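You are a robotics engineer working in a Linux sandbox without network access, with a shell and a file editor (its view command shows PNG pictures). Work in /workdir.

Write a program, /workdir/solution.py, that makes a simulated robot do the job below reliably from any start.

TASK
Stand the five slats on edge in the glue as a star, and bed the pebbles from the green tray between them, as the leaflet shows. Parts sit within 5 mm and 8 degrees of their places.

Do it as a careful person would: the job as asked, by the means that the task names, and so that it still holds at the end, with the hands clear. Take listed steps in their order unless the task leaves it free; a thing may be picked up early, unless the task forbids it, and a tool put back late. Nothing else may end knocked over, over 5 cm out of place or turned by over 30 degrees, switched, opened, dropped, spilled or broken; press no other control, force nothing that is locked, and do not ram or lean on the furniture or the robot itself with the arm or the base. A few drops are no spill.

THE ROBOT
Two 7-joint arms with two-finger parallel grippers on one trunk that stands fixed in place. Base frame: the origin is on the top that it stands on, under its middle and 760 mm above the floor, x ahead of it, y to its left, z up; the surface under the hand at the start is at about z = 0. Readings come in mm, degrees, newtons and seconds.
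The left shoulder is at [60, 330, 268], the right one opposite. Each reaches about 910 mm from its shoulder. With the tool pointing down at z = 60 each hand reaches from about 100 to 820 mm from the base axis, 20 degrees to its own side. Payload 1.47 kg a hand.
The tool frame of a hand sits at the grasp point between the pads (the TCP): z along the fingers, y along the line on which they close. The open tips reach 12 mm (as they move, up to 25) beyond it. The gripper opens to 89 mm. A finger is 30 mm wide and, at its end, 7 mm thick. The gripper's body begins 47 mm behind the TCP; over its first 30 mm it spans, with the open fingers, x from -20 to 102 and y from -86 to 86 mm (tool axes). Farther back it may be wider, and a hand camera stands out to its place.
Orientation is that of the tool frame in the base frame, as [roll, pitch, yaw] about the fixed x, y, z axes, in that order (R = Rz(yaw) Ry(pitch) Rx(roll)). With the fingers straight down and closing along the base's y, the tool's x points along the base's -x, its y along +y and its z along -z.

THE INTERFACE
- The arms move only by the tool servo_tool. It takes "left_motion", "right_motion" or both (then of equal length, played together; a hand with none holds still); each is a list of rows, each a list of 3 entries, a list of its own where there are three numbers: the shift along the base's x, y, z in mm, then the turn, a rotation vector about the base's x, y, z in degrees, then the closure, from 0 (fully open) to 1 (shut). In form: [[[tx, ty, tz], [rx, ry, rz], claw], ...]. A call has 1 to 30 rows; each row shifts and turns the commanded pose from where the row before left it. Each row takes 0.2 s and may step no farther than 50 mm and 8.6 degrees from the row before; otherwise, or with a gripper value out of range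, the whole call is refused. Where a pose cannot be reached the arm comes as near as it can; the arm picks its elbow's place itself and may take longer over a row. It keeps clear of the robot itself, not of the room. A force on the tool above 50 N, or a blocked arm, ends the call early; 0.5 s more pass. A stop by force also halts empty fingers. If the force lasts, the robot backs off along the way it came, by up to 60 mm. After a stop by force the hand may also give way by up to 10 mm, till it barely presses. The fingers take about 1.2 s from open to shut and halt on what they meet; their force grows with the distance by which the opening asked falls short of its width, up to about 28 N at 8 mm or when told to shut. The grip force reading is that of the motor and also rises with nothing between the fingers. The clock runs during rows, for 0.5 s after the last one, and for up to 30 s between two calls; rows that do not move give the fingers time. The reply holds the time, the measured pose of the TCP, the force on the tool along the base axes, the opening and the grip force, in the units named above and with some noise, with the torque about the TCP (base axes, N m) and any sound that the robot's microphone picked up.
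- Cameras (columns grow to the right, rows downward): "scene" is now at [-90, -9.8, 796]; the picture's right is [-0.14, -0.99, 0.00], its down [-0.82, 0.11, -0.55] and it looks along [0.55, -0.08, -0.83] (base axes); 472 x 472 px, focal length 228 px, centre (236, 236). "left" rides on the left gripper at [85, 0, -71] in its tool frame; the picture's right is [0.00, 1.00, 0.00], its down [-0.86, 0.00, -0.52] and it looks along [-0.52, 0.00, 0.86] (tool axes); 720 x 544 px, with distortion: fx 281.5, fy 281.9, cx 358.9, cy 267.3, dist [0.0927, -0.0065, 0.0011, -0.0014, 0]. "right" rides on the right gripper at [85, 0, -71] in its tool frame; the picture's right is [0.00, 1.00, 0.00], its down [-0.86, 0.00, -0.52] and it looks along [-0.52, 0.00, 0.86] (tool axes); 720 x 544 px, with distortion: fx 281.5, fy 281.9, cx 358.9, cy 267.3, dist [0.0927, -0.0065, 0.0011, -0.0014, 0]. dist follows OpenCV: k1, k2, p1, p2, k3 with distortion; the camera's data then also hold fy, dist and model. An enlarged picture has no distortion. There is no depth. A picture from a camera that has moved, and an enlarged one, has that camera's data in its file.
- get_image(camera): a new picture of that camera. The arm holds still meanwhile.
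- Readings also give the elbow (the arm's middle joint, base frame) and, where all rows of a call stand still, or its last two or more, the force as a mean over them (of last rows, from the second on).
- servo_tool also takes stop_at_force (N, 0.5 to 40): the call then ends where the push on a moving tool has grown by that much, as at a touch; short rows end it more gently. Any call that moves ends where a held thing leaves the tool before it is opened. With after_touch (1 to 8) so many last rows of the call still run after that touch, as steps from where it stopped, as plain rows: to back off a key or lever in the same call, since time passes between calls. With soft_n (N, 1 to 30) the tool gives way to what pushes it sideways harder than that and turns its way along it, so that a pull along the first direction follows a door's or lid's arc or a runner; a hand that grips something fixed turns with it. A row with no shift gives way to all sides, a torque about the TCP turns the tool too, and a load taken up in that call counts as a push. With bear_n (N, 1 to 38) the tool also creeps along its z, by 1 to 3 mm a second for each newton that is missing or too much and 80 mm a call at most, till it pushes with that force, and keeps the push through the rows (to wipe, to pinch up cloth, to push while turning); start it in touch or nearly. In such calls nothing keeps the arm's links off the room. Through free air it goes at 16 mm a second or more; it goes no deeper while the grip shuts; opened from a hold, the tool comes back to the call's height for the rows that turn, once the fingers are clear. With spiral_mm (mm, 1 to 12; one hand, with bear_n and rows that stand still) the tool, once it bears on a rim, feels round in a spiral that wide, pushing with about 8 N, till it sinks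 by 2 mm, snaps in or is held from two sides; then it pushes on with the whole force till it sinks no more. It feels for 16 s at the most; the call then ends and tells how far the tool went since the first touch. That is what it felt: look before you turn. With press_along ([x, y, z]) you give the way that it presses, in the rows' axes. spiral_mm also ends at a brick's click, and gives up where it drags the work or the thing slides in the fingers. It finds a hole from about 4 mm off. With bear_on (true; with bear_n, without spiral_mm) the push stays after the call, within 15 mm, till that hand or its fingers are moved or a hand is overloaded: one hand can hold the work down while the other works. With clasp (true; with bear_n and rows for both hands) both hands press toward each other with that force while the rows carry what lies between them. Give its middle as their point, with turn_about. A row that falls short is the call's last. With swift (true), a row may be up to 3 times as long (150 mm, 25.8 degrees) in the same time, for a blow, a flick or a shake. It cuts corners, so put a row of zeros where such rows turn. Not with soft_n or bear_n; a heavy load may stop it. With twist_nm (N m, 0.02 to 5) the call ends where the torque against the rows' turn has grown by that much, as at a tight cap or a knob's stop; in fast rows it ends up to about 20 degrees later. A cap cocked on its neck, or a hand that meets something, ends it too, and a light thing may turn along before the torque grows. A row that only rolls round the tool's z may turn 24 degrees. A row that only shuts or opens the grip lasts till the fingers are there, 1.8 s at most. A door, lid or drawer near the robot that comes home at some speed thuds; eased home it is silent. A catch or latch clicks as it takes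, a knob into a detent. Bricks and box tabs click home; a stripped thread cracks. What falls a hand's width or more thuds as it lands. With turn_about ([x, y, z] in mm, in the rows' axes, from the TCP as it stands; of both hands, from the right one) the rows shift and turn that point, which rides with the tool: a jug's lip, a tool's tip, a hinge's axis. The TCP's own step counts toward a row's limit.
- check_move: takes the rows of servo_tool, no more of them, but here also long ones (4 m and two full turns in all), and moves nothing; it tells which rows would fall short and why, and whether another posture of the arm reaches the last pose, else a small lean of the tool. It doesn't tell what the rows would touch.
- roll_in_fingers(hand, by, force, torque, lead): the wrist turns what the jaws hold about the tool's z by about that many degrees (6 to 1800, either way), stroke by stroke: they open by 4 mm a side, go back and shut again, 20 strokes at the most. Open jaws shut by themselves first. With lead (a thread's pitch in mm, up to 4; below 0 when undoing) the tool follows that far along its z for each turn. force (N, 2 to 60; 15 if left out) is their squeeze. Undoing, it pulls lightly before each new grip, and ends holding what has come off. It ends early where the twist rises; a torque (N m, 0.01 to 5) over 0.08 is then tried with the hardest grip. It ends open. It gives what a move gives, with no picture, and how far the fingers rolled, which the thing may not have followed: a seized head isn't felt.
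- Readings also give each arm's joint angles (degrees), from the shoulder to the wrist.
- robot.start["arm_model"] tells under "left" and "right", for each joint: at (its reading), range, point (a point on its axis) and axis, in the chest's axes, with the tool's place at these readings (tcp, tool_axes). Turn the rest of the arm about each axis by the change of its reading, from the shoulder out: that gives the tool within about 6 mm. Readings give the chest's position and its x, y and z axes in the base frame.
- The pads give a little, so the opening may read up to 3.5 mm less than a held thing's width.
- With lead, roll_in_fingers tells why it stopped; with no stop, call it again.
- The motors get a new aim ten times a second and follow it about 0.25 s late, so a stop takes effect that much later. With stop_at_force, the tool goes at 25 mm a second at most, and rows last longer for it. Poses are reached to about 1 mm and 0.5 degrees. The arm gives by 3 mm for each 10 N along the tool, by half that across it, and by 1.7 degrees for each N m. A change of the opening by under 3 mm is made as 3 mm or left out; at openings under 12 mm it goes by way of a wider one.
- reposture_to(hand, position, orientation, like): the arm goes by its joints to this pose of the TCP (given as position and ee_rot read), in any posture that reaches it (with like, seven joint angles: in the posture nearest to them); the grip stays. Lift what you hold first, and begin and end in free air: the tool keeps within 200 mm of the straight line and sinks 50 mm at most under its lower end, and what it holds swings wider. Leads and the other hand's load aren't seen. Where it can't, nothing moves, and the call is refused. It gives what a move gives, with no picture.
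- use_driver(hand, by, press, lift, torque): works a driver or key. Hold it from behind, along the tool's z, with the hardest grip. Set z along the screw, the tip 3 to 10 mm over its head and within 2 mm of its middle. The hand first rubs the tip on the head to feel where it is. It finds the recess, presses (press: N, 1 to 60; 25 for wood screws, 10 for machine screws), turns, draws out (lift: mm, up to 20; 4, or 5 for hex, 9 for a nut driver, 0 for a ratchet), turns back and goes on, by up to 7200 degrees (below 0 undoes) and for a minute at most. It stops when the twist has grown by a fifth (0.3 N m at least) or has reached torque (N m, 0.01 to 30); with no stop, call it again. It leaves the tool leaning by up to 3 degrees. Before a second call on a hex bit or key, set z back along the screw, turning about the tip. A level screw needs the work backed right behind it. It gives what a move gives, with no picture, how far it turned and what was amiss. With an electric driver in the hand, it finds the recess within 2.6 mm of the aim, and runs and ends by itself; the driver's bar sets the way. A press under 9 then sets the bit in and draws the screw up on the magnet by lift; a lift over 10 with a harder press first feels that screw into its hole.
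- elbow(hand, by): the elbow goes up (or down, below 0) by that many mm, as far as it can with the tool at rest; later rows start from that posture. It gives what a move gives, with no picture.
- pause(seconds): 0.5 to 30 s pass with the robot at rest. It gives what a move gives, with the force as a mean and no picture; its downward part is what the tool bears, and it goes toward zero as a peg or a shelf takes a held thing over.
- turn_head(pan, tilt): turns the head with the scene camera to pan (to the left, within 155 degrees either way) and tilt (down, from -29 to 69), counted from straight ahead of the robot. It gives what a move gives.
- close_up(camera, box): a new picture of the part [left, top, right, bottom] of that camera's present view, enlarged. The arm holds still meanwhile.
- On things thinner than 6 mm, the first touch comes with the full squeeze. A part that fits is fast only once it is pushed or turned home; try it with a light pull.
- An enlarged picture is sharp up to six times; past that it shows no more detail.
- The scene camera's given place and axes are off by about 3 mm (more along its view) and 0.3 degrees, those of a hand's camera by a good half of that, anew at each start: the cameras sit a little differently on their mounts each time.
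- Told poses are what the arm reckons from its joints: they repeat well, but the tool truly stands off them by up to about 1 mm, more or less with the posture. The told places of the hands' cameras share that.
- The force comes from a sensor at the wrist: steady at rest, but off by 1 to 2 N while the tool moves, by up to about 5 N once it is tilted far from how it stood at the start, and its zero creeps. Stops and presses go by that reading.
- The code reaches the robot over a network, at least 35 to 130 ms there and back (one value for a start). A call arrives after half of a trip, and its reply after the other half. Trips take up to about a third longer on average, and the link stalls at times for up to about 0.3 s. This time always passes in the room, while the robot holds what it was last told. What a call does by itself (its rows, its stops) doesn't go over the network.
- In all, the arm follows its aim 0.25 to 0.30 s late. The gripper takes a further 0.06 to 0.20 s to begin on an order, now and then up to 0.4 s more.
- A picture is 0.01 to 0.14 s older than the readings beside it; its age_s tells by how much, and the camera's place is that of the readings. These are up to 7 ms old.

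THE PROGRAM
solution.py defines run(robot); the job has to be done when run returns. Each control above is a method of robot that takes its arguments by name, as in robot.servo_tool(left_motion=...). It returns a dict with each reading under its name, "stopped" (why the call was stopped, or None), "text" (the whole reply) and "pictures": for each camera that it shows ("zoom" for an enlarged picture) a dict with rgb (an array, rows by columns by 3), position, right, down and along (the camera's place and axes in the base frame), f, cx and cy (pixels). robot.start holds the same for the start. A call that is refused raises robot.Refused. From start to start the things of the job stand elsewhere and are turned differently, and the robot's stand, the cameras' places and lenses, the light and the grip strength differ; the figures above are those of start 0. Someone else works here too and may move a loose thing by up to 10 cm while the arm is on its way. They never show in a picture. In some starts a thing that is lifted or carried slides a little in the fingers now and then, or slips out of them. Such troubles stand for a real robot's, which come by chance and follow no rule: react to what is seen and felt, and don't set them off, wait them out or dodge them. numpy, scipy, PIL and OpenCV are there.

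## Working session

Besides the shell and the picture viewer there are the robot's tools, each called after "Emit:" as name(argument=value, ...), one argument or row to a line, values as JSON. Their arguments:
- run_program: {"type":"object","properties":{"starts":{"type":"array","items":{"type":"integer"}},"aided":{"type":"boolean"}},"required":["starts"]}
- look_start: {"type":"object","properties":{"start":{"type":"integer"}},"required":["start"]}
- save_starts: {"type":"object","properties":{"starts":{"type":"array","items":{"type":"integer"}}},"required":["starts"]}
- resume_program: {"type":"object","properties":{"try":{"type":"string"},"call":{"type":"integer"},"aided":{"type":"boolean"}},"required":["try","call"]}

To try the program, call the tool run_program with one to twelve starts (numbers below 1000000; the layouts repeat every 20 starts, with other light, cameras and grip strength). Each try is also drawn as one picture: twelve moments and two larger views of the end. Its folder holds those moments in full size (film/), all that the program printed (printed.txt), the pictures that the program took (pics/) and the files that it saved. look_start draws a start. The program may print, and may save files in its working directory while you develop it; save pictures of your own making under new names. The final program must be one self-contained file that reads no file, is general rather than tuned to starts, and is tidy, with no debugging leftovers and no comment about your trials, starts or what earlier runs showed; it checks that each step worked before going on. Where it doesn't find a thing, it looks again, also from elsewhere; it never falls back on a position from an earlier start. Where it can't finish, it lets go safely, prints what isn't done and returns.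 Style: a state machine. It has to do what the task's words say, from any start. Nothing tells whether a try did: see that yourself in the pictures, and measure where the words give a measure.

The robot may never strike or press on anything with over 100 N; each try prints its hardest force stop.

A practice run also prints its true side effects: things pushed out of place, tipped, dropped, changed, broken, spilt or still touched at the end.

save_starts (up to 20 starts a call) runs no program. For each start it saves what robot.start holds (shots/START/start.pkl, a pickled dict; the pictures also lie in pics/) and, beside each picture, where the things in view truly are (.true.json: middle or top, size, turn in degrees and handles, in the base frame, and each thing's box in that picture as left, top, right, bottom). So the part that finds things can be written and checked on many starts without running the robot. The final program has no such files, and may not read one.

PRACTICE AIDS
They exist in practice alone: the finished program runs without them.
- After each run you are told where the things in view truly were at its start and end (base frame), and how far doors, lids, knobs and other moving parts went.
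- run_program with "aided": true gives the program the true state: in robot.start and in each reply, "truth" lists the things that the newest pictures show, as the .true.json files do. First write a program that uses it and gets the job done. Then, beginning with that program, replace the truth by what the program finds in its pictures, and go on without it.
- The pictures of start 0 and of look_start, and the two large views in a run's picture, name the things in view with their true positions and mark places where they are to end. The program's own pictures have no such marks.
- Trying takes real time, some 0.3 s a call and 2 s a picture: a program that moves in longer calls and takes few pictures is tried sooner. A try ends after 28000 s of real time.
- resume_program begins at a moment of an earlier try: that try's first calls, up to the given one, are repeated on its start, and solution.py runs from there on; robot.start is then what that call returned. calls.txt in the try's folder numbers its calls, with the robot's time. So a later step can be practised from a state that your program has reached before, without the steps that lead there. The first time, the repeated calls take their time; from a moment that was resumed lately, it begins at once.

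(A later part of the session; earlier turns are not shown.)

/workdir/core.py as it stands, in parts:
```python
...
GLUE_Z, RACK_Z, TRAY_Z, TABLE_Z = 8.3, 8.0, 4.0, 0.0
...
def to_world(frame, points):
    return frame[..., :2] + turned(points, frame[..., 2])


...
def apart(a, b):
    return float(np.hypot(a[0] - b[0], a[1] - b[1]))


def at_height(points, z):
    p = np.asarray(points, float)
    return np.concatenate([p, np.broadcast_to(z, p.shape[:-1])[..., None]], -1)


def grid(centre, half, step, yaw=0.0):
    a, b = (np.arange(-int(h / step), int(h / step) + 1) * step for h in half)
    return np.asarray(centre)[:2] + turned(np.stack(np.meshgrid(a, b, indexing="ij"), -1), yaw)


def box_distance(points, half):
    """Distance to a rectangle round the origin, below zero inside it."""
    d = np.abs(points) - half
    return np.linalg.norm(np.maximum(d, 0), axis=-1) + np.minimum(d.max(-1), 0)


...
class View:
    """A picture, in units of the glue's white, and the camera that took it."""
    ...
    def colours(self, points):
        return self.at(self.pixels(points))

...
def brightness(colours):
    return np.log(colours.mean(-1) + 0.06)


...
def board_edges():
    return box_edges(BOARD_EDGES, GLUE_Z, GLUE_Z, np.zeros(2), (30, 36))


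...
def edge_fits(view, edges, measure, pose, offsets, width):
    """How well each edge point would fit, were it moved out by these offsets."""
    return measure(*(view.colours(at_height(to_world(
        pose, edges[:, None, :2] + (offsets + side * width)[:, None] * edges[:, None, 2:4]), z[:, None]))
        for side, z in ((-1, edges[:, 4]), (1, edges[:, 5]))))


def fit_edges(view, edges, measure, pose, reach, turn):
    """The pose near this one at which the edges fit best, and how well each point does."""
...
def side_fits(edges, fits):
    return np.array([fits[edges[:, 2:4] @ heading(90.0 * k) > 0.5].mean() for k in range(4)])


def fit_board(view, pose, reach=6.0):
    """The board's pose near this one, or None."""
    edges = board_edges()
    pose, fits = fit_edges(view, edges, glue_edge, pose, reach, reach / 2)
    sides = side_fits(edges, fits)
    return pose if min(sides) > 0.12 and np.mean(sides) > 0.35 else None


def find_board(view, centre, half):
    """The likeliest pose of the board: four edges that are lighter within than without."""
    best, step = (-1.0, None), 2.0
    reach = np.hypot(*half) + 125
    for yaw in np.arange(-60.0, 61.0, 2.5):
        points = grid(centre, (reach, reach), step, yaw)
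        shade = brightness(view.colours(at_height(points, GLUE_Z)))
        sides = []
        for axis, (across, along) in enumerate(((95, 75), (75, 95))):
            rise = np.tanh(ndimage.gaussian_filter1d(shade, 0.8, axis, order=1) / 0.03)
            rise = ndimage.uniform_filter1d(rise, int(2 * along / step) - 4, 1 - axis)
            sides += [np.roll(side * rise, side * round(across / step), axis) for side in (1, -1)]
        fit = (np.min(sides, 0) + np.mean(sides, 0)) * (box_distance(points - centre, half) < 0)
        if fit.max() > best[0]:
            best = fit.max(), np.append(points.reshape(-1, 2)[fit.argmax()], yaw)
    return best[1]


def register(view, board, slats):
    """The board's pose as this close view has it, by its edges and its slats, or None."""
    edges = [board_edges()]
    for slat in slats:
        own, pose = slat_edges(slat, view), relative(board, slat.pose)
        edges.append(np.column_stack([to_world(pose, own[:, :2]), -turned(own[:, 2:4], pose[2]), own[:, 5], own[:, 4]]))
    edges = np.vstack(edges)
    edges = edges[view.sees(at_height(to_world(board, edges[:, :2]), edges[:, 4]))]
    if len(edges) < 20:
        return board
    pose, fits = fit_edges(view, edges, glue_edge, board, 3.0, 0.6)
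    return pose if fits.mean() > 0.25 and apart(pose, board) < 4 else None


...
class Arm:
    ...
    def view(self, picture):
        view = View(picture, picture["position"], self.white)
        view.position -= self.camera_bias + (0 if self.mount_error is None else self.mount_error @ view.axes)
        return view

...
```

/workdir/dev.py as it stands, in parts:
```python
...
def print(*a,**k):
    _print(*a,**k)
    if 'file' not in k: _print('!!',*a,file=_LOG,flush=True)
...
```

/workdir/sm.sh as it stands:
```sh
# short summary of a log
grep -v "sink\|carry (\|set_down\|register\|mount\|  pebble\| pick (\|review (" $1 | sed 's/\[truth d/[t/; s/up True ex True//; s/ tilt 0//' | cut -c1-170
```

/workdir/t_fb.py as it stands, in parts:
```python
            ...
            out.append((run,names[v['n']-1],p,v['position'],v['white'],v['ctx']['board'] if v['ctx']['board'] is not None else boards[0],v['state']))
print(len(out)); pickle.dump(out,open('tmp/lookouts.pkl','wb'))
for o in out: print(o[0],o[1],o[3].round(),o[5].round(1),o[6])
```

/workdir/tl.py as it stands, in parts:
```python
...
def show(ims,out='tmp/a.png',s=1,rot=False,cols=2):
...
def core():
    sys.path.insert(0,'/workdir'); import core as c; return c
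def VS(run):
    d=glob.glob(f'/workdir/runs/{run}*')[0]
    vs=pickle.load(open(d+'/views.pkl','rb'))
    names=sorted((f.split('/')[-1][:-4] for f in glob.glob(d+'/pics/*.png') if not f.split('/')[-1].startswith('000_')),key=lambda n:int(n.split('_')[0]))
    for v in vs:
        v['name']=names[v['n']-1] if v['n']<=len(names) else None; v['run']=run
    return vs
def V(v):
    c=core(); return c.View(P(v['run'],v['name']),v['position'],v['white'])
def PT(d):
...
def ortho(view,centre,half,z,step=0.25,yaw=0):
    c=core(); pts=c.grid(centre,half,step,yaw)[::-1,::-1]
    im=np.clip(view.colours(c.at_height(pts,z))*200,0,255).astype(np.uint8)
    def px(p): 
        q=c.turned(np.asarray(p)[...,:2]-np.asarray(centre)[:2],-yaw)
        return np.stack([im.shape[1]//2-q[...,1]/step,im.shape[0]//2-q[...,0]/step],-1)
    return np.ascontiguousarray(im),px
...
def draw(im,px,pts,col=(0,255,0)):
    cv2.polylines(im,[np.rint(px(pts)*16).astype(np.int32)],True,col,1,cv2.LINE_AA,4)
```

View /workdir/tmp/a.png

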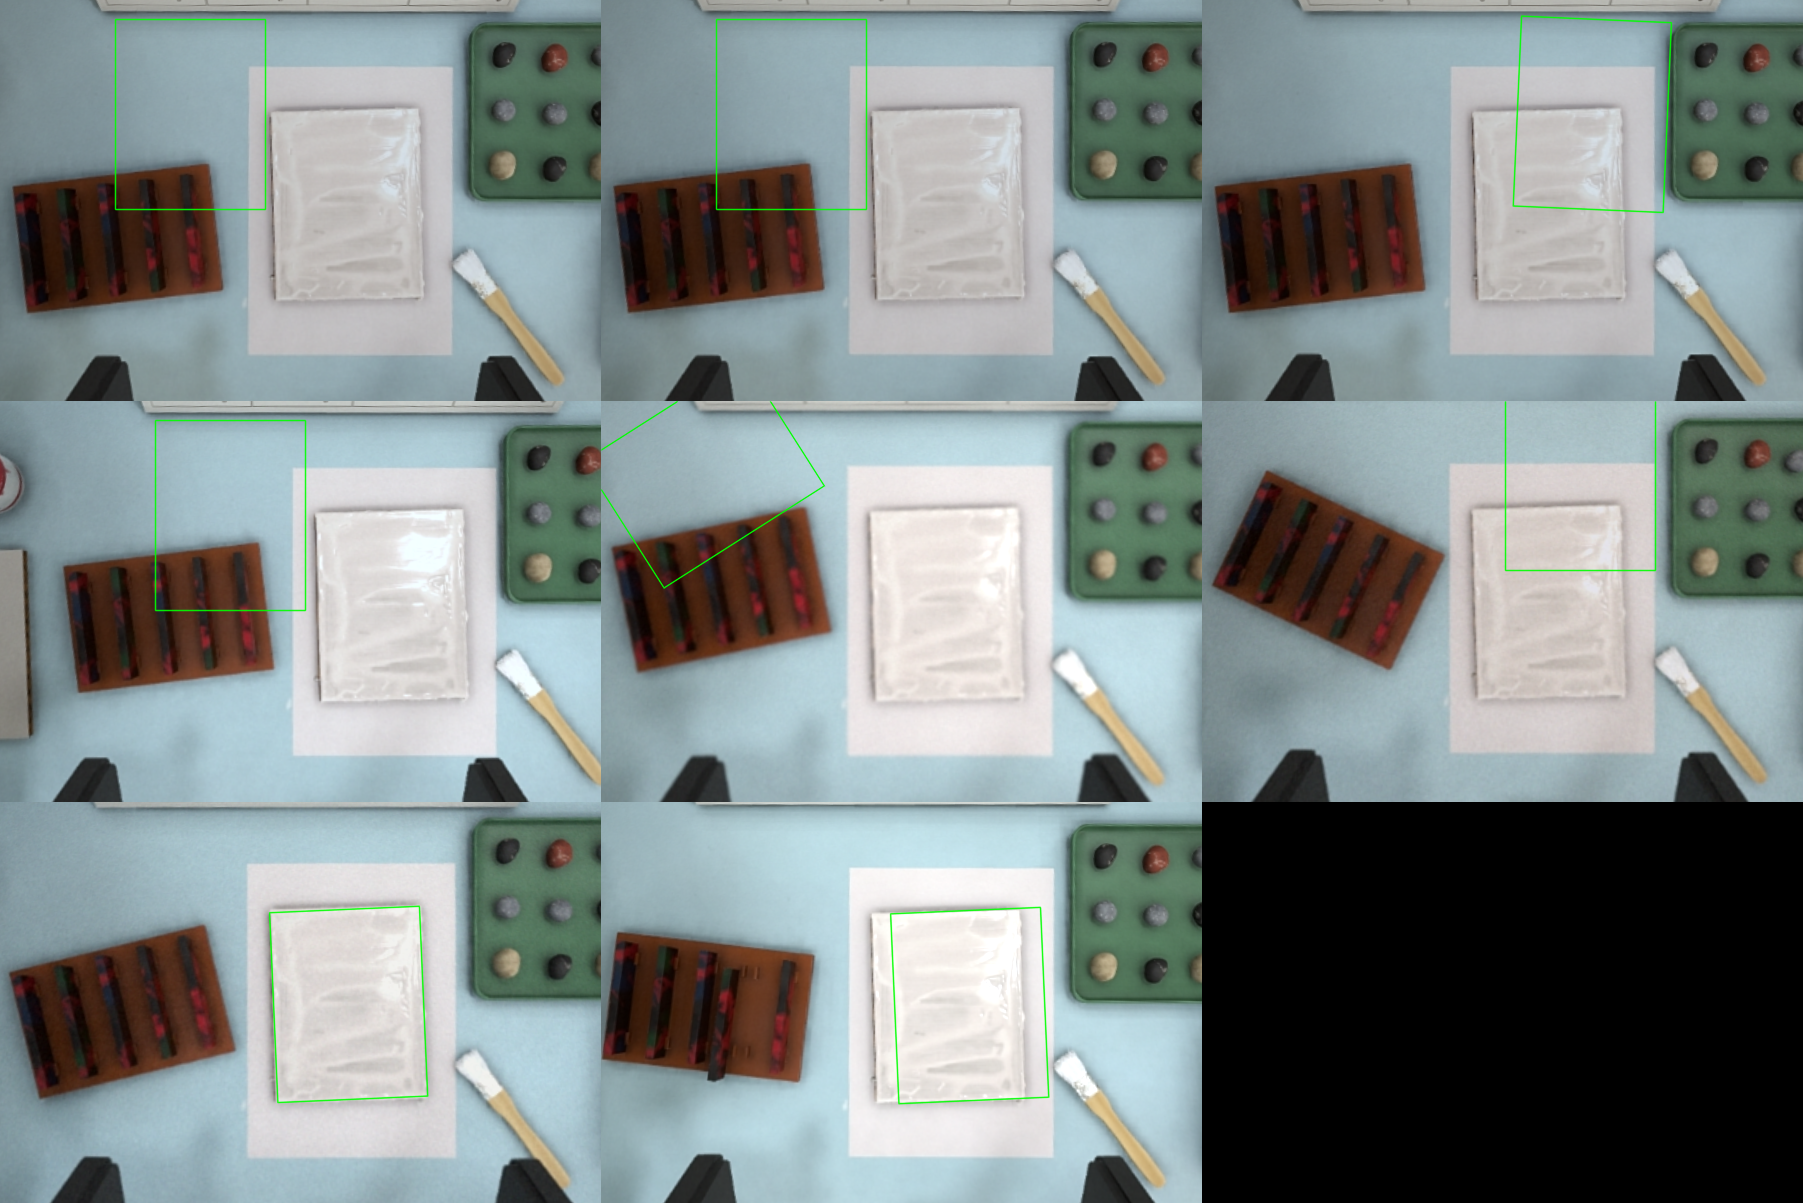

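```bash
cd /workdir && cp core.py tmp/core_020.py && python - <<'E'
s=open('core.py').read()
a=s.index('def find_board('); b=s.index('def register(')
s=s[:a]+'''def find_board(view, centre, half):
    """The board's pose in this region, or None: a white patch with four edges that are darker without."""
    guesses, step = [], 2.0
    reach = np.hypot(*half) + 125
    for yaw in np.arange(-60.0, 61.0, 2.5):
        points = grid(centre, (reach, reach), step, yaw)
        shade = brightness(view.colours(at_height(points, GLUE_Z)))
        sides = []
        for axis, (across, along) in enumerate(((95, 75), (75, 95))):
            rise = np.tanh(ndimage.gaussian_filter1d(shade, 0.8, axis, order=1) / 0.03)
            for side in (1, -1):
                edge = ndimage.maximum_filter1d(side * rise, 3, axis).clip(0)
                edge = ndimage.uniform_filter1d(edge, int(2 * along / step) - 4, 1 - axis)
                sides.append(np.roll(edge, side * round(across / step), axis))
        white = ndimage.uniform_filter(1.0 * (shade > -0.35), (int(180 / step), int(140 / step)))
        fits = (np.min(sides, 0) + np.mean(sides, 0)) * (white > 0.45) * (box_distance(points - centre, half) < 0)
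        guesses.append((fits.max(), np.append(points.reshape(-1, 2)[fits.argmax()], yaw)))
    guesses.sort(key=lambda guess: -guess[0])
    return next((pose for _, guess in guesses[:8] if (pose := fit_board(view, guess)) is not None), None)


'''+s[b:]
open('core.py','w').write(s)
E
cat > t_fb2.py <<'E'
from tl import *
c=core(); import time
O=pickle.load(open('tmp/lookouts.pkl','rb'))
ims=[]
for run,name,p,pos,white,board,state in O:
    v=c.View(p,pos,white); t=time.time()
    g=c.find_board(v,np.array([360.,round(pos[1]/130)*130]),(130,200) if state=='prepare' else (130,260))
    e=c.board_edges(); 
    s=None if g is None else c.side_fits(e,c.edge_fits(v,e,c.glue_edge,g,np.zeros(1),1.0)[:,0]).round(2)
    print(run,name,state,None if g is None else (g-board).round(1),s,'%.1f'%(time.time()-t),flush=True)
    if g is None or c.apart(g,board)>4 or abs(g[2]-board[2])>3:
        im,px=ortho(v,(360,0),(200,300),8.3,1.0)
        if g is not None: draw(im,px,c.to_world(g,np.array([(95,75),(95,-75),(-95,-75),(-95,75)])))
        ims.append(im)
if ims: show(ims[:9],cols=3)
E
python t_fb2.py
```

```text
014_start3 006_right prepare [1.2 0.1 0. ] [0.92 0.99 0.67 0.61] 2.6
014_start4 006_right prepare None None 2.7
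014_start4 019_right prepare [ 0.4 -0.3 -0. ] [0.87 0.85 0.7  0.66] 2.2
014_start4 178_right find [  0.5 -36.8  -1.3] [0.48 0.2  0.35 0.61] 3.3
014_start5 006_right prepare [-0.4  1.4  0.1] [0.9  0.92 0.46 0.38] 2.5
014_start5 166_right find [ -0.5 -35.9  -1.2] [0.5  0.22 0.24 0.54] 3.5
015_start4 006_right prepare None None 2.6
015_start4 019_right prepare [-0.5 -0.7  0. ] [0.91 0.86 0.65 0.67] 2.4
015_start4 169_right find [44.   0.5 -1. ] [0.55 0.14 0.15 0.68] 3.3
015_start5 006_right prepare [-0.1  0.9 -0.1] [0.91 0.91 0.41 0.33] 2.3
015_start5 164_right find [ 43.5 -49.4  -1.5] [0.51 0.23 0.14 0.72] 3.4
015_start7 006_right prepare [ 0.3 -0.4  0.1] [0.81 0.98 0.47 0.42] 2.2
015_start7 191_right find None None 3.3
017_start0 005_right prepare [0.4 1.7 0. ] [0.87 0.96 0.49 0.5 ] 2.2
017_start0 230_right find None None 3.6
017_start1 006_right prepare [-0.4 -1.2  0.1] [0.87 0.89 0.44 0.4 ] 2.3
017_start1 240_right find [  70.2 -460.6   -1.9] [0.14 0.83 0.79 0.13] 3.3
017_start10 006_right prepare [-0.6 -0.7 -0. ] [0.92 0.98 0.65 0.59] 2.2
017_start10 177_right find [  0.2 -36.1  -1.3] [0.51 0.2  0.27 0.67] 3.8
017_start2 006_right prepare [-0.1 -1.9 -0.1] [0.95 0.98 0.75 0.65] 2.7
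017_start2 186_right find [  1.  -36.3  -1.5] [0.56 0.24 0.27 0.65] 3.2
017_start3 006_right prepare [ 1.3  0.1 -0.1] [0.93 0.99 0.68 0.69] 2.2
017_start4 006_right prepare None None 2.5
017_start4 019_right prepare [ 0.1 -0.8 -0.1] [0.91 0.83 0.67 0.61] 2.2
017_start4 185_right find [  0.3 -36.   -1. ] [0.51 0.21 0.28 0.59] 3.3
017_start6 006_right prepare [-0.6  0.4  0. ] [0.92 0.82 0.58 0.63] 2.2
017_start9 006_right prepare None None 2.5
017_start9 018_right prepare [-0.   0.1  0.1] [0.88 0.88 0.65 0.64] 2.2
017_start9 184_right find [  0.  -36.9  -1.9] [0.54 0.17 0.21 0.7 ] 3.3
018_start10 006_right prepare [-0.6 -1.  -0.1] [0.92 0.99 0.66 0.66] 2.2
018_start10 210_right find None None 3.4
018_start3 006_right prepare [ 1.4 -0.   0. ] [0.91 0.99 0.71 0.68] 2.1
018_start3 177_right find [  0.  -37.4  -1.4] [0.53 0.2  0.31 0.61] 3.0
018_start6 006_right prepare [-0.8  0.6 -0.2] [0.93 0.8  0.54 0.65] 2.1
018_start6 178_right find [ 44.8 -49.9  -1.6] [0.48 0.15 0.13 0.72] 3.1
018_start8 006_right prepare [0.1 0.1 0.2] [0.92 0.99 0.69 0.52] 2.2
018_start8 172_right find [   8.  -496.    53.7] [0.35 0.48 0.44 0.25] 3.0
019_start3 682_right find [ 97.7 -38.2  -1.8] [0.85 0.16 0.3  0.61] 3.1
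020_start12 006_right prepare [ 0.9  0.7 -0.1] [0.91 0.96 0.55 0.54] 2.2
020_start12 173_right find [  1.  -36.5  -1.3] [0.55 0.23 0.23 0.56] 3.0
020_start14 006_right prepare [ 0.6 -0.2  0.2] [0.76 0.88 0.26 0.26] 2.1
020_start14 013_right prepare [ 0.7 -0.6  0.2] [0.78 0.88 0.31 0.29] 2.2
020_start14 183_right find None None 3.2
020_start15 005_right prepare [ 0.3 -1.7 -0. ] [0.88 0.98 0.58 0.46] 2.2
020_start15 176_right find [   7.7 -496.8   53.4] [0.32 0.43 0.48 0.2 ] 3.0
020_start16 006_right prepare [ 1.5 -0.4  0. ] [0.89 0.92 0.32 0.35] 2.3
020_start16 019_right prepare [ 0.2 -0.7 -0.1] [0.89 0.65 0.6  0.65] 2.3
020_start16 176_right find [  0.9 -37.2  -1.4] [0.49 0.21 0.27 0.55] 3.0
020_start17 006_right prepare [ 3.2 -3.1 -0.1] [0.88 0.97 0.43 0.54] 2.3
020_start17 178_right find [ 44.5 -51.7  -1.6] [0.5  0.19 0.14 0.72] 3.0
020_start18 006_right prepare [ 0.5 -0.7 -0. ] [0.91 0.97 0.52 0.49] 2.3
020_start18 173_right find [  0.1 -37.1  -1.3] [0.51 0.22 0.2  0.59] 3.3
020_start20 006_right prepare [-0.  -1.5  0.2] [0.92 0.97 0.18 0.22] 2.3
020_start20 019_right prepare [ 0.   0.4 -0.2] [0.93 0.8  0.78 0.71] 2.3
020_start20 177_right find [  0.2 -35.9  -1.1] [0.55 0.18 0.36 0.64] 3.1
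020_start21 006_right prepare [-1.2  0.4  0.1] [0.89 0.97 0.67 0.57] 2.3
020_start21 173_right find [  0.6 -36.   -1.2] [0.52 0.2  0.27 0.6 ] 3.3
```

```bash
cd /workdir && sh sm.sh runs/020_start20/log.txt | head -40; ls shots/0 shots/0/pics
```

```text
27 t45 p11 prepare (5.9)
33 t55 p14 find (3.2) slat [345.6, 118.0, 173.3] 8.0 True of 4 
33 t55 p14 plan (0.1) slat grasp [0.0, 0.0, 0.0] w 8.0 10.0 6.0 cost 0.0 to [0.0, 0.0, 90.0] shift [0.0, 0.0] room 50.0
       slat [0.0, 0.0, 90.0] err [0.0, 0.1, 0.4] 0.1  
55 t92 p19 find (3.6) slat [338.4, 175.9, 171.7] 8.0 True of 3 
55 t92 p19 plan (0.2) slat grasp [0.0, 0.0, 0.0] w 8.0 15.0 6.0 cost 2.4 to [50.1, 37.6, 38.0] shift [1.8, 1.1] room 28.3
       slat [50.1, 37.6, 38.0] err [2.7, 2.0, 0.3] 3.3  
77 t130 p24 find (3.3) slat [355.0, 197.3, 173.0] 8.0 True of 2 
77 t130 p24 plan (0.2) slat grasp [0.0, 0.0, 0.0] w 8.0 10.0 6.0 cost 0.0 to [-50.1, 37.6, -38.0] shift [-1.8, 1.1] room 28.0
       slat [-50.1, 37.6, -38.0] err [-1.5, 1.9, -0.2] 2.5  
99 t163 p29 find (2.7) slat [359.5, 236.9, 173.5] 8.0 True of 1 
99 t163 p29 plan (0.2) slat grasp [0.0, 0.0, 0.0] w 8.0 10.0 6.0 cost 0.1 to [50.1, -37.6, -38.0] shift [1.8, -1.1] room 27.7
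       slat [50.1, -37.6, -38.0] err [1.9, 0.1, 0.1] 1.9  
122 t200 p34 find (2.5) slat [364.2, 277.1, 173.6] 8.0 True of 0 
122 t200 p34 plan (0.2) slat grasp [0.0, 0.0, 0.0] w 8.0 10.0 6.0 cost 0.0 to [-50.1, -37.6, 38.0] shift [-1.8, -1.1] room 28.5
       slat [-50.1, -37.6, 38.0] err [-2.6, -1.1, 0.3] 2.8  
153 t252 p41 find (2.0) red [502.8, -253.3, -5.5] 4.0 True of 13 
153 t252 p41 plan (0.9) red grasp [-10.0, 0.4, 355.0] w 24.0 4.5 4.0 cost 1.2 to [-42.6, 0.0, 0.0] shift [-1.0, -0.5] room 1.2
       red [-42.6, 0.0, 0.0] err [-1.2, -0.4, -0.2] 1.2  
179 t302 p47 find (1.9) red [448.8, -401.7, 4.0] 4.0 True of 12 
179 t302 p47 plan (0.4) red grasp [-0.4, 0.1, 260.0] w 28.9 4.5 4.0 cost 0.1 to ASIDE shift [448.7, -361.6, 4.0] room 14.4
201 t340 p51 find (1.8) red [448.9, -362.5, 4.1] 4.0 True of 12 
201 t340 p51 plan (0.6) red grasp [14.0, -0.5, 180.0] w 24.1 4.5 4.0 cost 1.9 to [42.6, 0.0, 0.0] shift [0.0, -0.0] room 1.3
       red [42.6, 0.0, 0.0] err [0.7, 0.8, -0.2] 1.0  
226 t380 p57 find (1.6) tan [395.9, -201.1, 4.1] 4.0 True of 11 
226 t380 p57 plan (0.6) tan grasp [0.2, 7.0, 85.0] w 28.9 4.5 4.0 cost 0.6 to [75.2, 19.8, -110.0] shift [1.1, -0.0] room 1.8
       tan [75.2, 19.8, -110.0] err [1.0, 0.2, 0.3] 1.0  
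252 t430 p63 find (1.5) tan [394.6, -302.1, -10.7] 4.0 True of 10 
252 t430 p63 plan (0.7) tan grasp [1.3, -9.9, 280.0] w 28.5 4.5 4.0 cost 0.9 to [-75.2, 19.8, -70.0] shift [-0.0, 0.0] room 1.3
       tan [-75.2, 19.8, -70.0] err [-0.4, 0.3, -1.0] 0.6  
277 t473 p69 find (2.0) tan [508.1, -349.6, -10.4] 4.0 True of 9 
277 t473 p69 plan (0.8) tan grasp [0.0, 0.2, 350.0] w 23.5 4.5 4.0 cost 2.5 to [75.2, -19.8, -70.0] shift [1.9, 1.1] room 0.7
       tan [75.2, -19.8, -70.0] err [1.0, 1.7, -0.4] 2.0  
302 t519 p75 find (2.0) tan [507.9, -402.5, -11.0] 4.0 True of 8 
302 t519 p75 plan (1.1) tan grasp [-0.4, -0.1, 280.0] w 28.5 4.5 1.8 cost 5.8 to ASIDE shift [460.7, -361.6, -11.0] room 25.8
323 t557 p79 find (1.9) tan [460.6, -361.1, -11.3] 4.0 True of 8 
323 t557 p79 plan (0.9) tan grasp [0.1, -0.4, 195.0] w 24.9 4.5 4.0 cost 2.4 to [-75.2, -19.8, -110.0] shift [-2.2, 0.0] room 1.0
       tan [-75.2, -19.8, -110.0] err [-3.3, 0.2, 0.6] 3.3  
348 t599 p85 find (1.2) black [392.3, -253.4, -20.5] 4.0 True of 7 
348 t599 p85 plan (2.4) black grasp [16.7, 3.1, 10.0] w 20.9 4.5 4.0 cost 3.4 to [20.3, -42.6, -75.5] shift [1.1, -0.0] room 0.4
shots/0:
pics
start.pkl

shots/0/pics:
000_left.json
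000_left.png
000_left.true.json
000_right.json
000_right.png
000_right.true.json
000_scene.json
000_scene.png
000_scene.true.json
```

```bash
cd /workdir && cat > t_fb3.py <<'E'
from tl import *
c=core(); import time
O=pickle.load(open('tmp/lookouts.pkl','rb'))
ims=[]
for run,name,p,pos,white,board,state in O:
    v=c.View(p,pos,white); e=c.board_edges()
    g,f=c.fit_edges(v,e,c.glue_edge,board,6.,3.)
    if run in('014_start4','017_start9','020_start20','020_start14','020_start17','020_start12'):
        print(run,name,state,(g-board).round(1),c.side_fits(e,f).round(2),white)
        im,px=ortho(v,board,(120,110),8.3,0.5); ims.append(im)
show(ims[:15],cols=5,s=0.85)
E
python t_fb3.py
```

```text
014_start4 006_right prepare [-1.5 -1.3  0.1] [0.92 0.98 0.02 0.12] [208. 197. 192.]
014_start4 019_right prepare [ 0.3 -0.4 -0. ] [0.88 0.86 0.7  0.65] [208. 197. 192.]
014_start4 178_right find [ 0.1 -0.6 -0.3] [0.61 0.2  0.4  0.88] [210.19140434 195.0468753  187.93750763]
017_start9 006_right prepare [-1.9  2.8 -0.1] [0.93 0.99 0.   0.04] [209. 198. 191.]
017_start9 018_right prepare [-0.   0.1  0.1] [0.88 0.88 0.65 0.64] [209. 198. 191.]
017_start9 184_right find [-0.1 -0.1 -0.1] [0.66 0.18 0.3  0.86] [212.03125203 197.09179866 188.45311946]
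020_start12 006_right prepare [ 0.9  0.7 -0.1] [0.91 0.96 0.55 0.54] [202. 198. 199.]
020_start12 173_right find [ 0.6 -0.3 -0.3] [0.68 0.2  0.29 0.85] [212.18164659 197.93749809 193.69922161]
020_start14 006_right prepare [ 0.6 -0.2  0.2] [0.76 0.88 0.26 0.26] [170. 171. 172.]
020_start14 013_right prepare [ 0.7 -0.6  0.1] [0.78 0.88 0.31 0.29] [170. 171. 172.]
020_start14 183_right find [ 0.3  0.4 -0.2] [0.55 0.09 0.16 0.78] [175.92383146 169.59374517 166.90625334]
020_start17 006_right prepare [ 3.2 -3.1 -0.1] [0.88 0.97 0.43 0.54] [210. 210. 213.]
020_start17 178_right find [ 0.5 -1.7 -0.3] [0.62 0.16 0.24 0.88] [211.42187834 205.49999714 205.7714873 ]
020_start20 006_right prepare [ 0.  -1.5  0.2] [0.92 0.97 0.19 0.22] [181. 178. 170.]
020_start20 019_right prepare [-0.   0.4 -0.2] [0.93 0.8  0.77 0.72] [181. 178. 170.]
020_start20 177_right find [-0.3  0.7  0.1] [0.71 0.26 0.44 0.84] [198.8750006  190.36914849 178.15624714]
```

View /workdir/tmp/a.png

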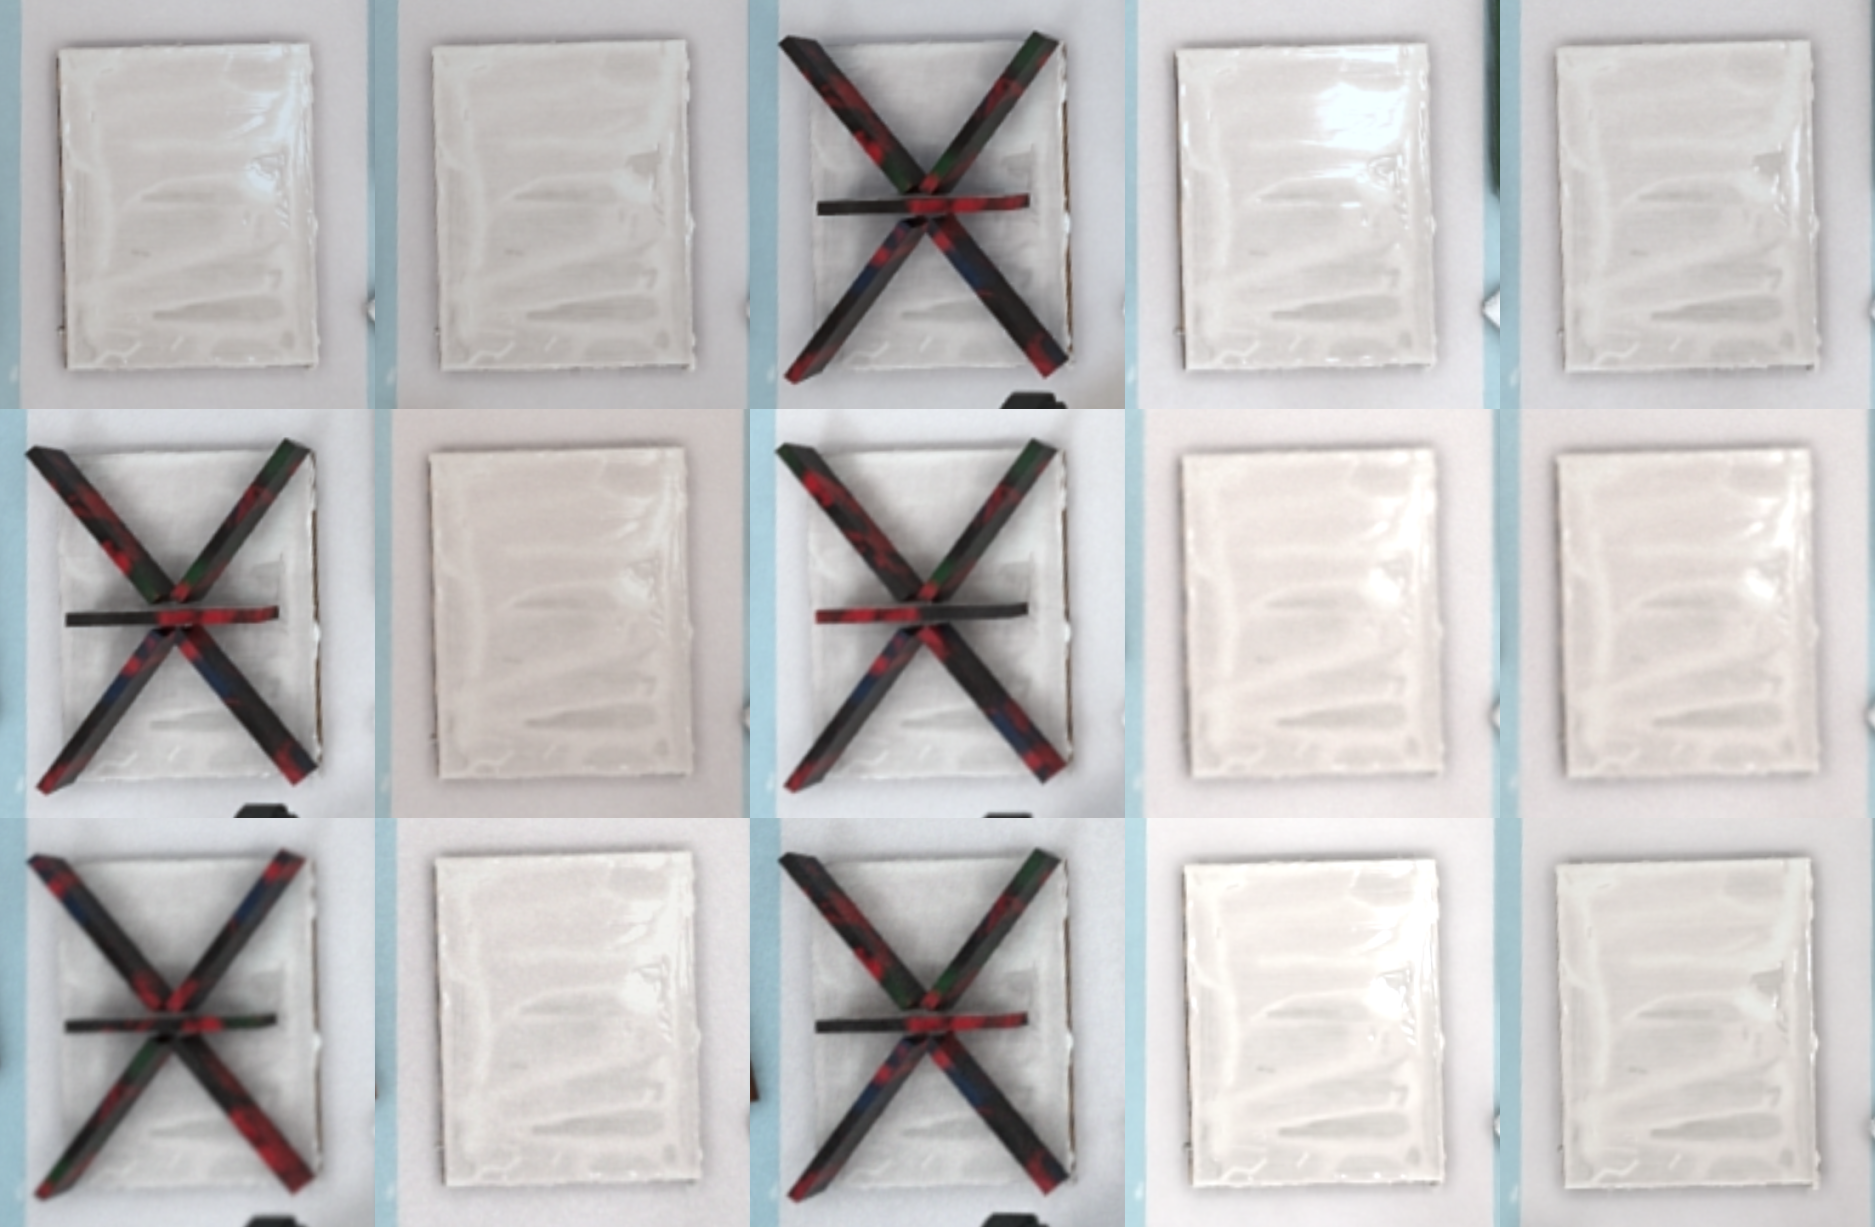

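```bash
cd /workdir && cat > t_fb4.py <<'E'
from tl import *
c=core(); import time
e=c.board_edges(); keep=[]
for d in sorted(glob.glob('runs/017_start*')+glob.glob('runs/020_start*')+glob.glob('runs/015_start7')):
    run=d.split('/')[1]
    vs=pickle.load(open(d+'/views.pkl','rb'))
    names=sorted((f.split('/')[-1][:-4] for f in glob.glob(d+'/pics/*.png') if not f.split('/')[-1].startswith('000_')),key=lambda n:int(n.split('_')[0]))
    R=[]
    for i,v in enumerate(vs[:-1]):
        b=vs[i+1]['ctx']['board']
        if 303<v['position'][2]<317 and b is not None and c.apart(b,v['position'])<10 and v['n']<=len(names):
            dd=d+'/pics/'+names[v['n']-1]
            p=json.load(open(dd+'.json')); p={k:(np.array(x,float) if isinstance(x,list) else x) for k,x in p.items()}
            p['rgb']=cv2.imread(dd+'.png')[:,:,::-1].copy()
            vv=c.View(p,v['position'],v['white'])
            s=c.side_fits(e,c.edge_fits(vv,e,c.glue_edge,b,np.zeros(1),1.0)[:,0]); R.append(np.r_[s,s.mean(),b,v['side']=='left'])
            keep.append((run,dd,v['position'],v['white'],b,v['side']))
    R=np.array(R); print(run,len(R),'min',R[:,:5].min(0).round(2),'first',R[0,:4].round(2),'last',R[-1,:4].round(2))
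    r=R[R[:,8]==0]; l=R[R[:,8]==1]
    print('      right',r[0,5:8].round(1),'..',r[1,5:8].round(1) if len(r)>1 else '','->',r[-1,5:8].round(1),' left',l[0,5:8].round(1),'->',l[-1,5:8].round(1))
pickle.dump(keep,open('tmp/reviews.pkl','wb'))
E
python t_fb4.py
```

```text
015_start7 25 min [0.73 0.63 0.54 0.39 0.59] first [0.96 0.97 0.8  0.7 ] last [0.74 0.68 0.54 0.39]
      right [357.3 -95.8   1.8] .. [357.4 -95.8   1.9] -> [358.8 -95.    1.8]  left [357.1 -95.1   1.7] -> [357.4 -94.9   1.7]
017_start0 38 min [0.76 0.65 0.57 0.35 0.59] first [0.98 0.98 0.81 0.73] last [0.78 0.69 0.6  0.36]
      right [358.1 -45.5   1.7] .. [358.5 -46.1   1.8] -> [359.1 -45.9   1.8]  left [359.  -44.6   1.7] -> [359.2 -45.2   1.9]
017_start1 31 min [0.75 0.69 0.59 0.34 0.61] first [0.99 0.97 0.87 0.72] last [0.79 0.74 0.62 0.34]
      right [358.5 -45.7   1.5] .. [358.5 -46.6   1.2] -> [359.  -45.7   1.3]  left [357.5 -44.6   1.5] -> [358.  -45.4   1.3]
017_start10 37 min [0.74 0.79 0.61 0.46 0.67] first [0.98 0.98 0.86 0.73] last [0.75 0.83 0.66 0.46]
      right [358.6 -44.7   1.7] .. [359.1 -45.2   2. ] -> [362.1 -41.9   2.5]  left [358.4 -44.8   1.6] -> [358.9 -46.    1.9]
017_start2 29 min [0.73 0.53 0.67 0.46 0.61] first [0.97 0.91 0.88 0.75] last [0.74 0.53 0.7  0.46]
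      right [357.6 -45.1   1.4] .. [357.5 -44.6   1.5] -> [358.8 -43.2   1.6]  left [357.8 -46.4   1.3] -> [357.5 -46.    1.5]
017_start3 16 min [0.86 0.83 0.78 0.68 0.8 ] first [0.97 0.96 0.85 0.75] last [0.88 0.86 0.8  0.68]
      right [357.5 -46.2   1.7] ..  -> [357.5 -46.2   1.7]  left [357.6 -45.8   1.7] -> [357.7 -46.1   1.6]
017_start4 31 min [0.74 0.53 0.59 0.43 0.58] first [0.97 0.93 0.84 0.73] last [0.75 0.53 0.63 0.43]
      right [357.4 -45.9   1.6] .. [357.6 -47.    1.4] -> [357.9 -46.1   1.7]  left [358.2 -45.4   1.7] -> [358.2 -46.    1.7]
017_start6 17 min [0.81 0.83 0.84 0.59 0.79] first [0.98 0.95 0.84 0.7 ] last [0.82 0.91 0.86 0.66]
      right [357.4  56.    1.7] ..  -> [357.4  56.    1.7]  left [358.4  54.4   1.6] -> [358.6  54.2   1.7]
017_start9 31 min [0.75 0.56 0.59 0.41 0.6 ] first [0.97 0.91 0.86 0.72] last [0.78 0.58 0.63 0.48]
      right [357.4 -95.1   1.6] .. [357.8 -95.1   1.5] -> [360.2 -91.5   2.7]  left [358.  -95.4   1.7] -> [358.6 -95.5   1.5]
020_start12 28 min [0.75 0.59 0.58 0.36 0.59] first [0.98 0.94 0.85 0.72] last [0.78 0.63 0.64 0.38]
      right [358.9 -44.9   1.6] .. [359.3 -45.6   1.4] -> [359.6 -45.    1.3]  left [357.9 -45.3   1.6] -> [358.1 -46.    1.5]
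020_start14 28 min [0.69 0.69 0.49 0.34 0.58] first [0.96 0.97 0.77 0.69] last [0.72 0.73 0.5  0.36]
      right [356.9 -45.2   1.4] .. [357.6 -45.7   1.5] -> [358.3 -45.2   1.6]  left [359.  -44.6   1.8] -> [358.5 -45.    1.6]
020_start15 30 min [0.73 0.61 0.61 0.38 0.62] first [0.97 0.93 0.84 0.72] last [0.77 0.7  0.64 0.38]
      right [357.6 -95.    1.6] .. [357.3 -94.9   1.5] -> [358.5 -93.9   1.5]  left [357.4 -95.4   1.5] -> [357.5 -95.4   1.4]
020_start16 28 min [0.75 0.63 0.61 0.38 0.6 ] first [0.98 0.95 0.79 0.74] last [0.75 0.66 0.62 0.38]
      right [358.3 -46.1   1.6] .. [358.3 -46.6   1.6] -> [359.8 -45.2   1.9]  left [357.1 -45.5   1.8] -> [357.3 -45.6   1.8]
020_start17 29 min [0.74 0.62 0.54 0.34 0.59] first [0.98 0.97 0.82 0.69] last [0.75 0.71 0.59 0.34]
      right [356.4 -44.2   1.7] .. [357.  -44.4   1.6] -> [358.1 -45.2   1.5]  left [358.  -44.1   1.7] -> [357.9 -44.3   1.8]
020_start18 28 min [0.77 0.65 0.56 0.37 0.6 ] first [0.98 0.94 0.85 0.71] last [0.8  0.7  0.61 0.37]
      right [357.5 -45.9   1.8] .. [357.7 -45.8   1.7] -> [359.2 -44.1   1.7]  left [357.1 -45.5   1.8] -> [357.4 -45.4   1.7]
020_start20 28 min [0.76 0.55 0.63 0.46 0.61] first [0.97 0.91 0.87 0.8 ] last [0.79 0.56 0.64 0.46]
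      right [356.5 -45.6   1.4] .. [357.1 -45.6   1.3] -> [357.8 -44.7   1.4]  left [357.  -45.3   1.7] -> [357.1 -45.2   1.4]
020_start21 28 min [0.78 0.57 0.6  0.38 0.6 ] first [0.98 0.94 0.84 0.71] last [0.78 0.69 0.65 0.45]
      right [357.1 -44.8   1.6] .. [357.6 -45.5   1.6] -> [358.8 -44.5   1.7]  left [357.8 -44.8   1.7] -> [358.4 -45.3   1.7]
```

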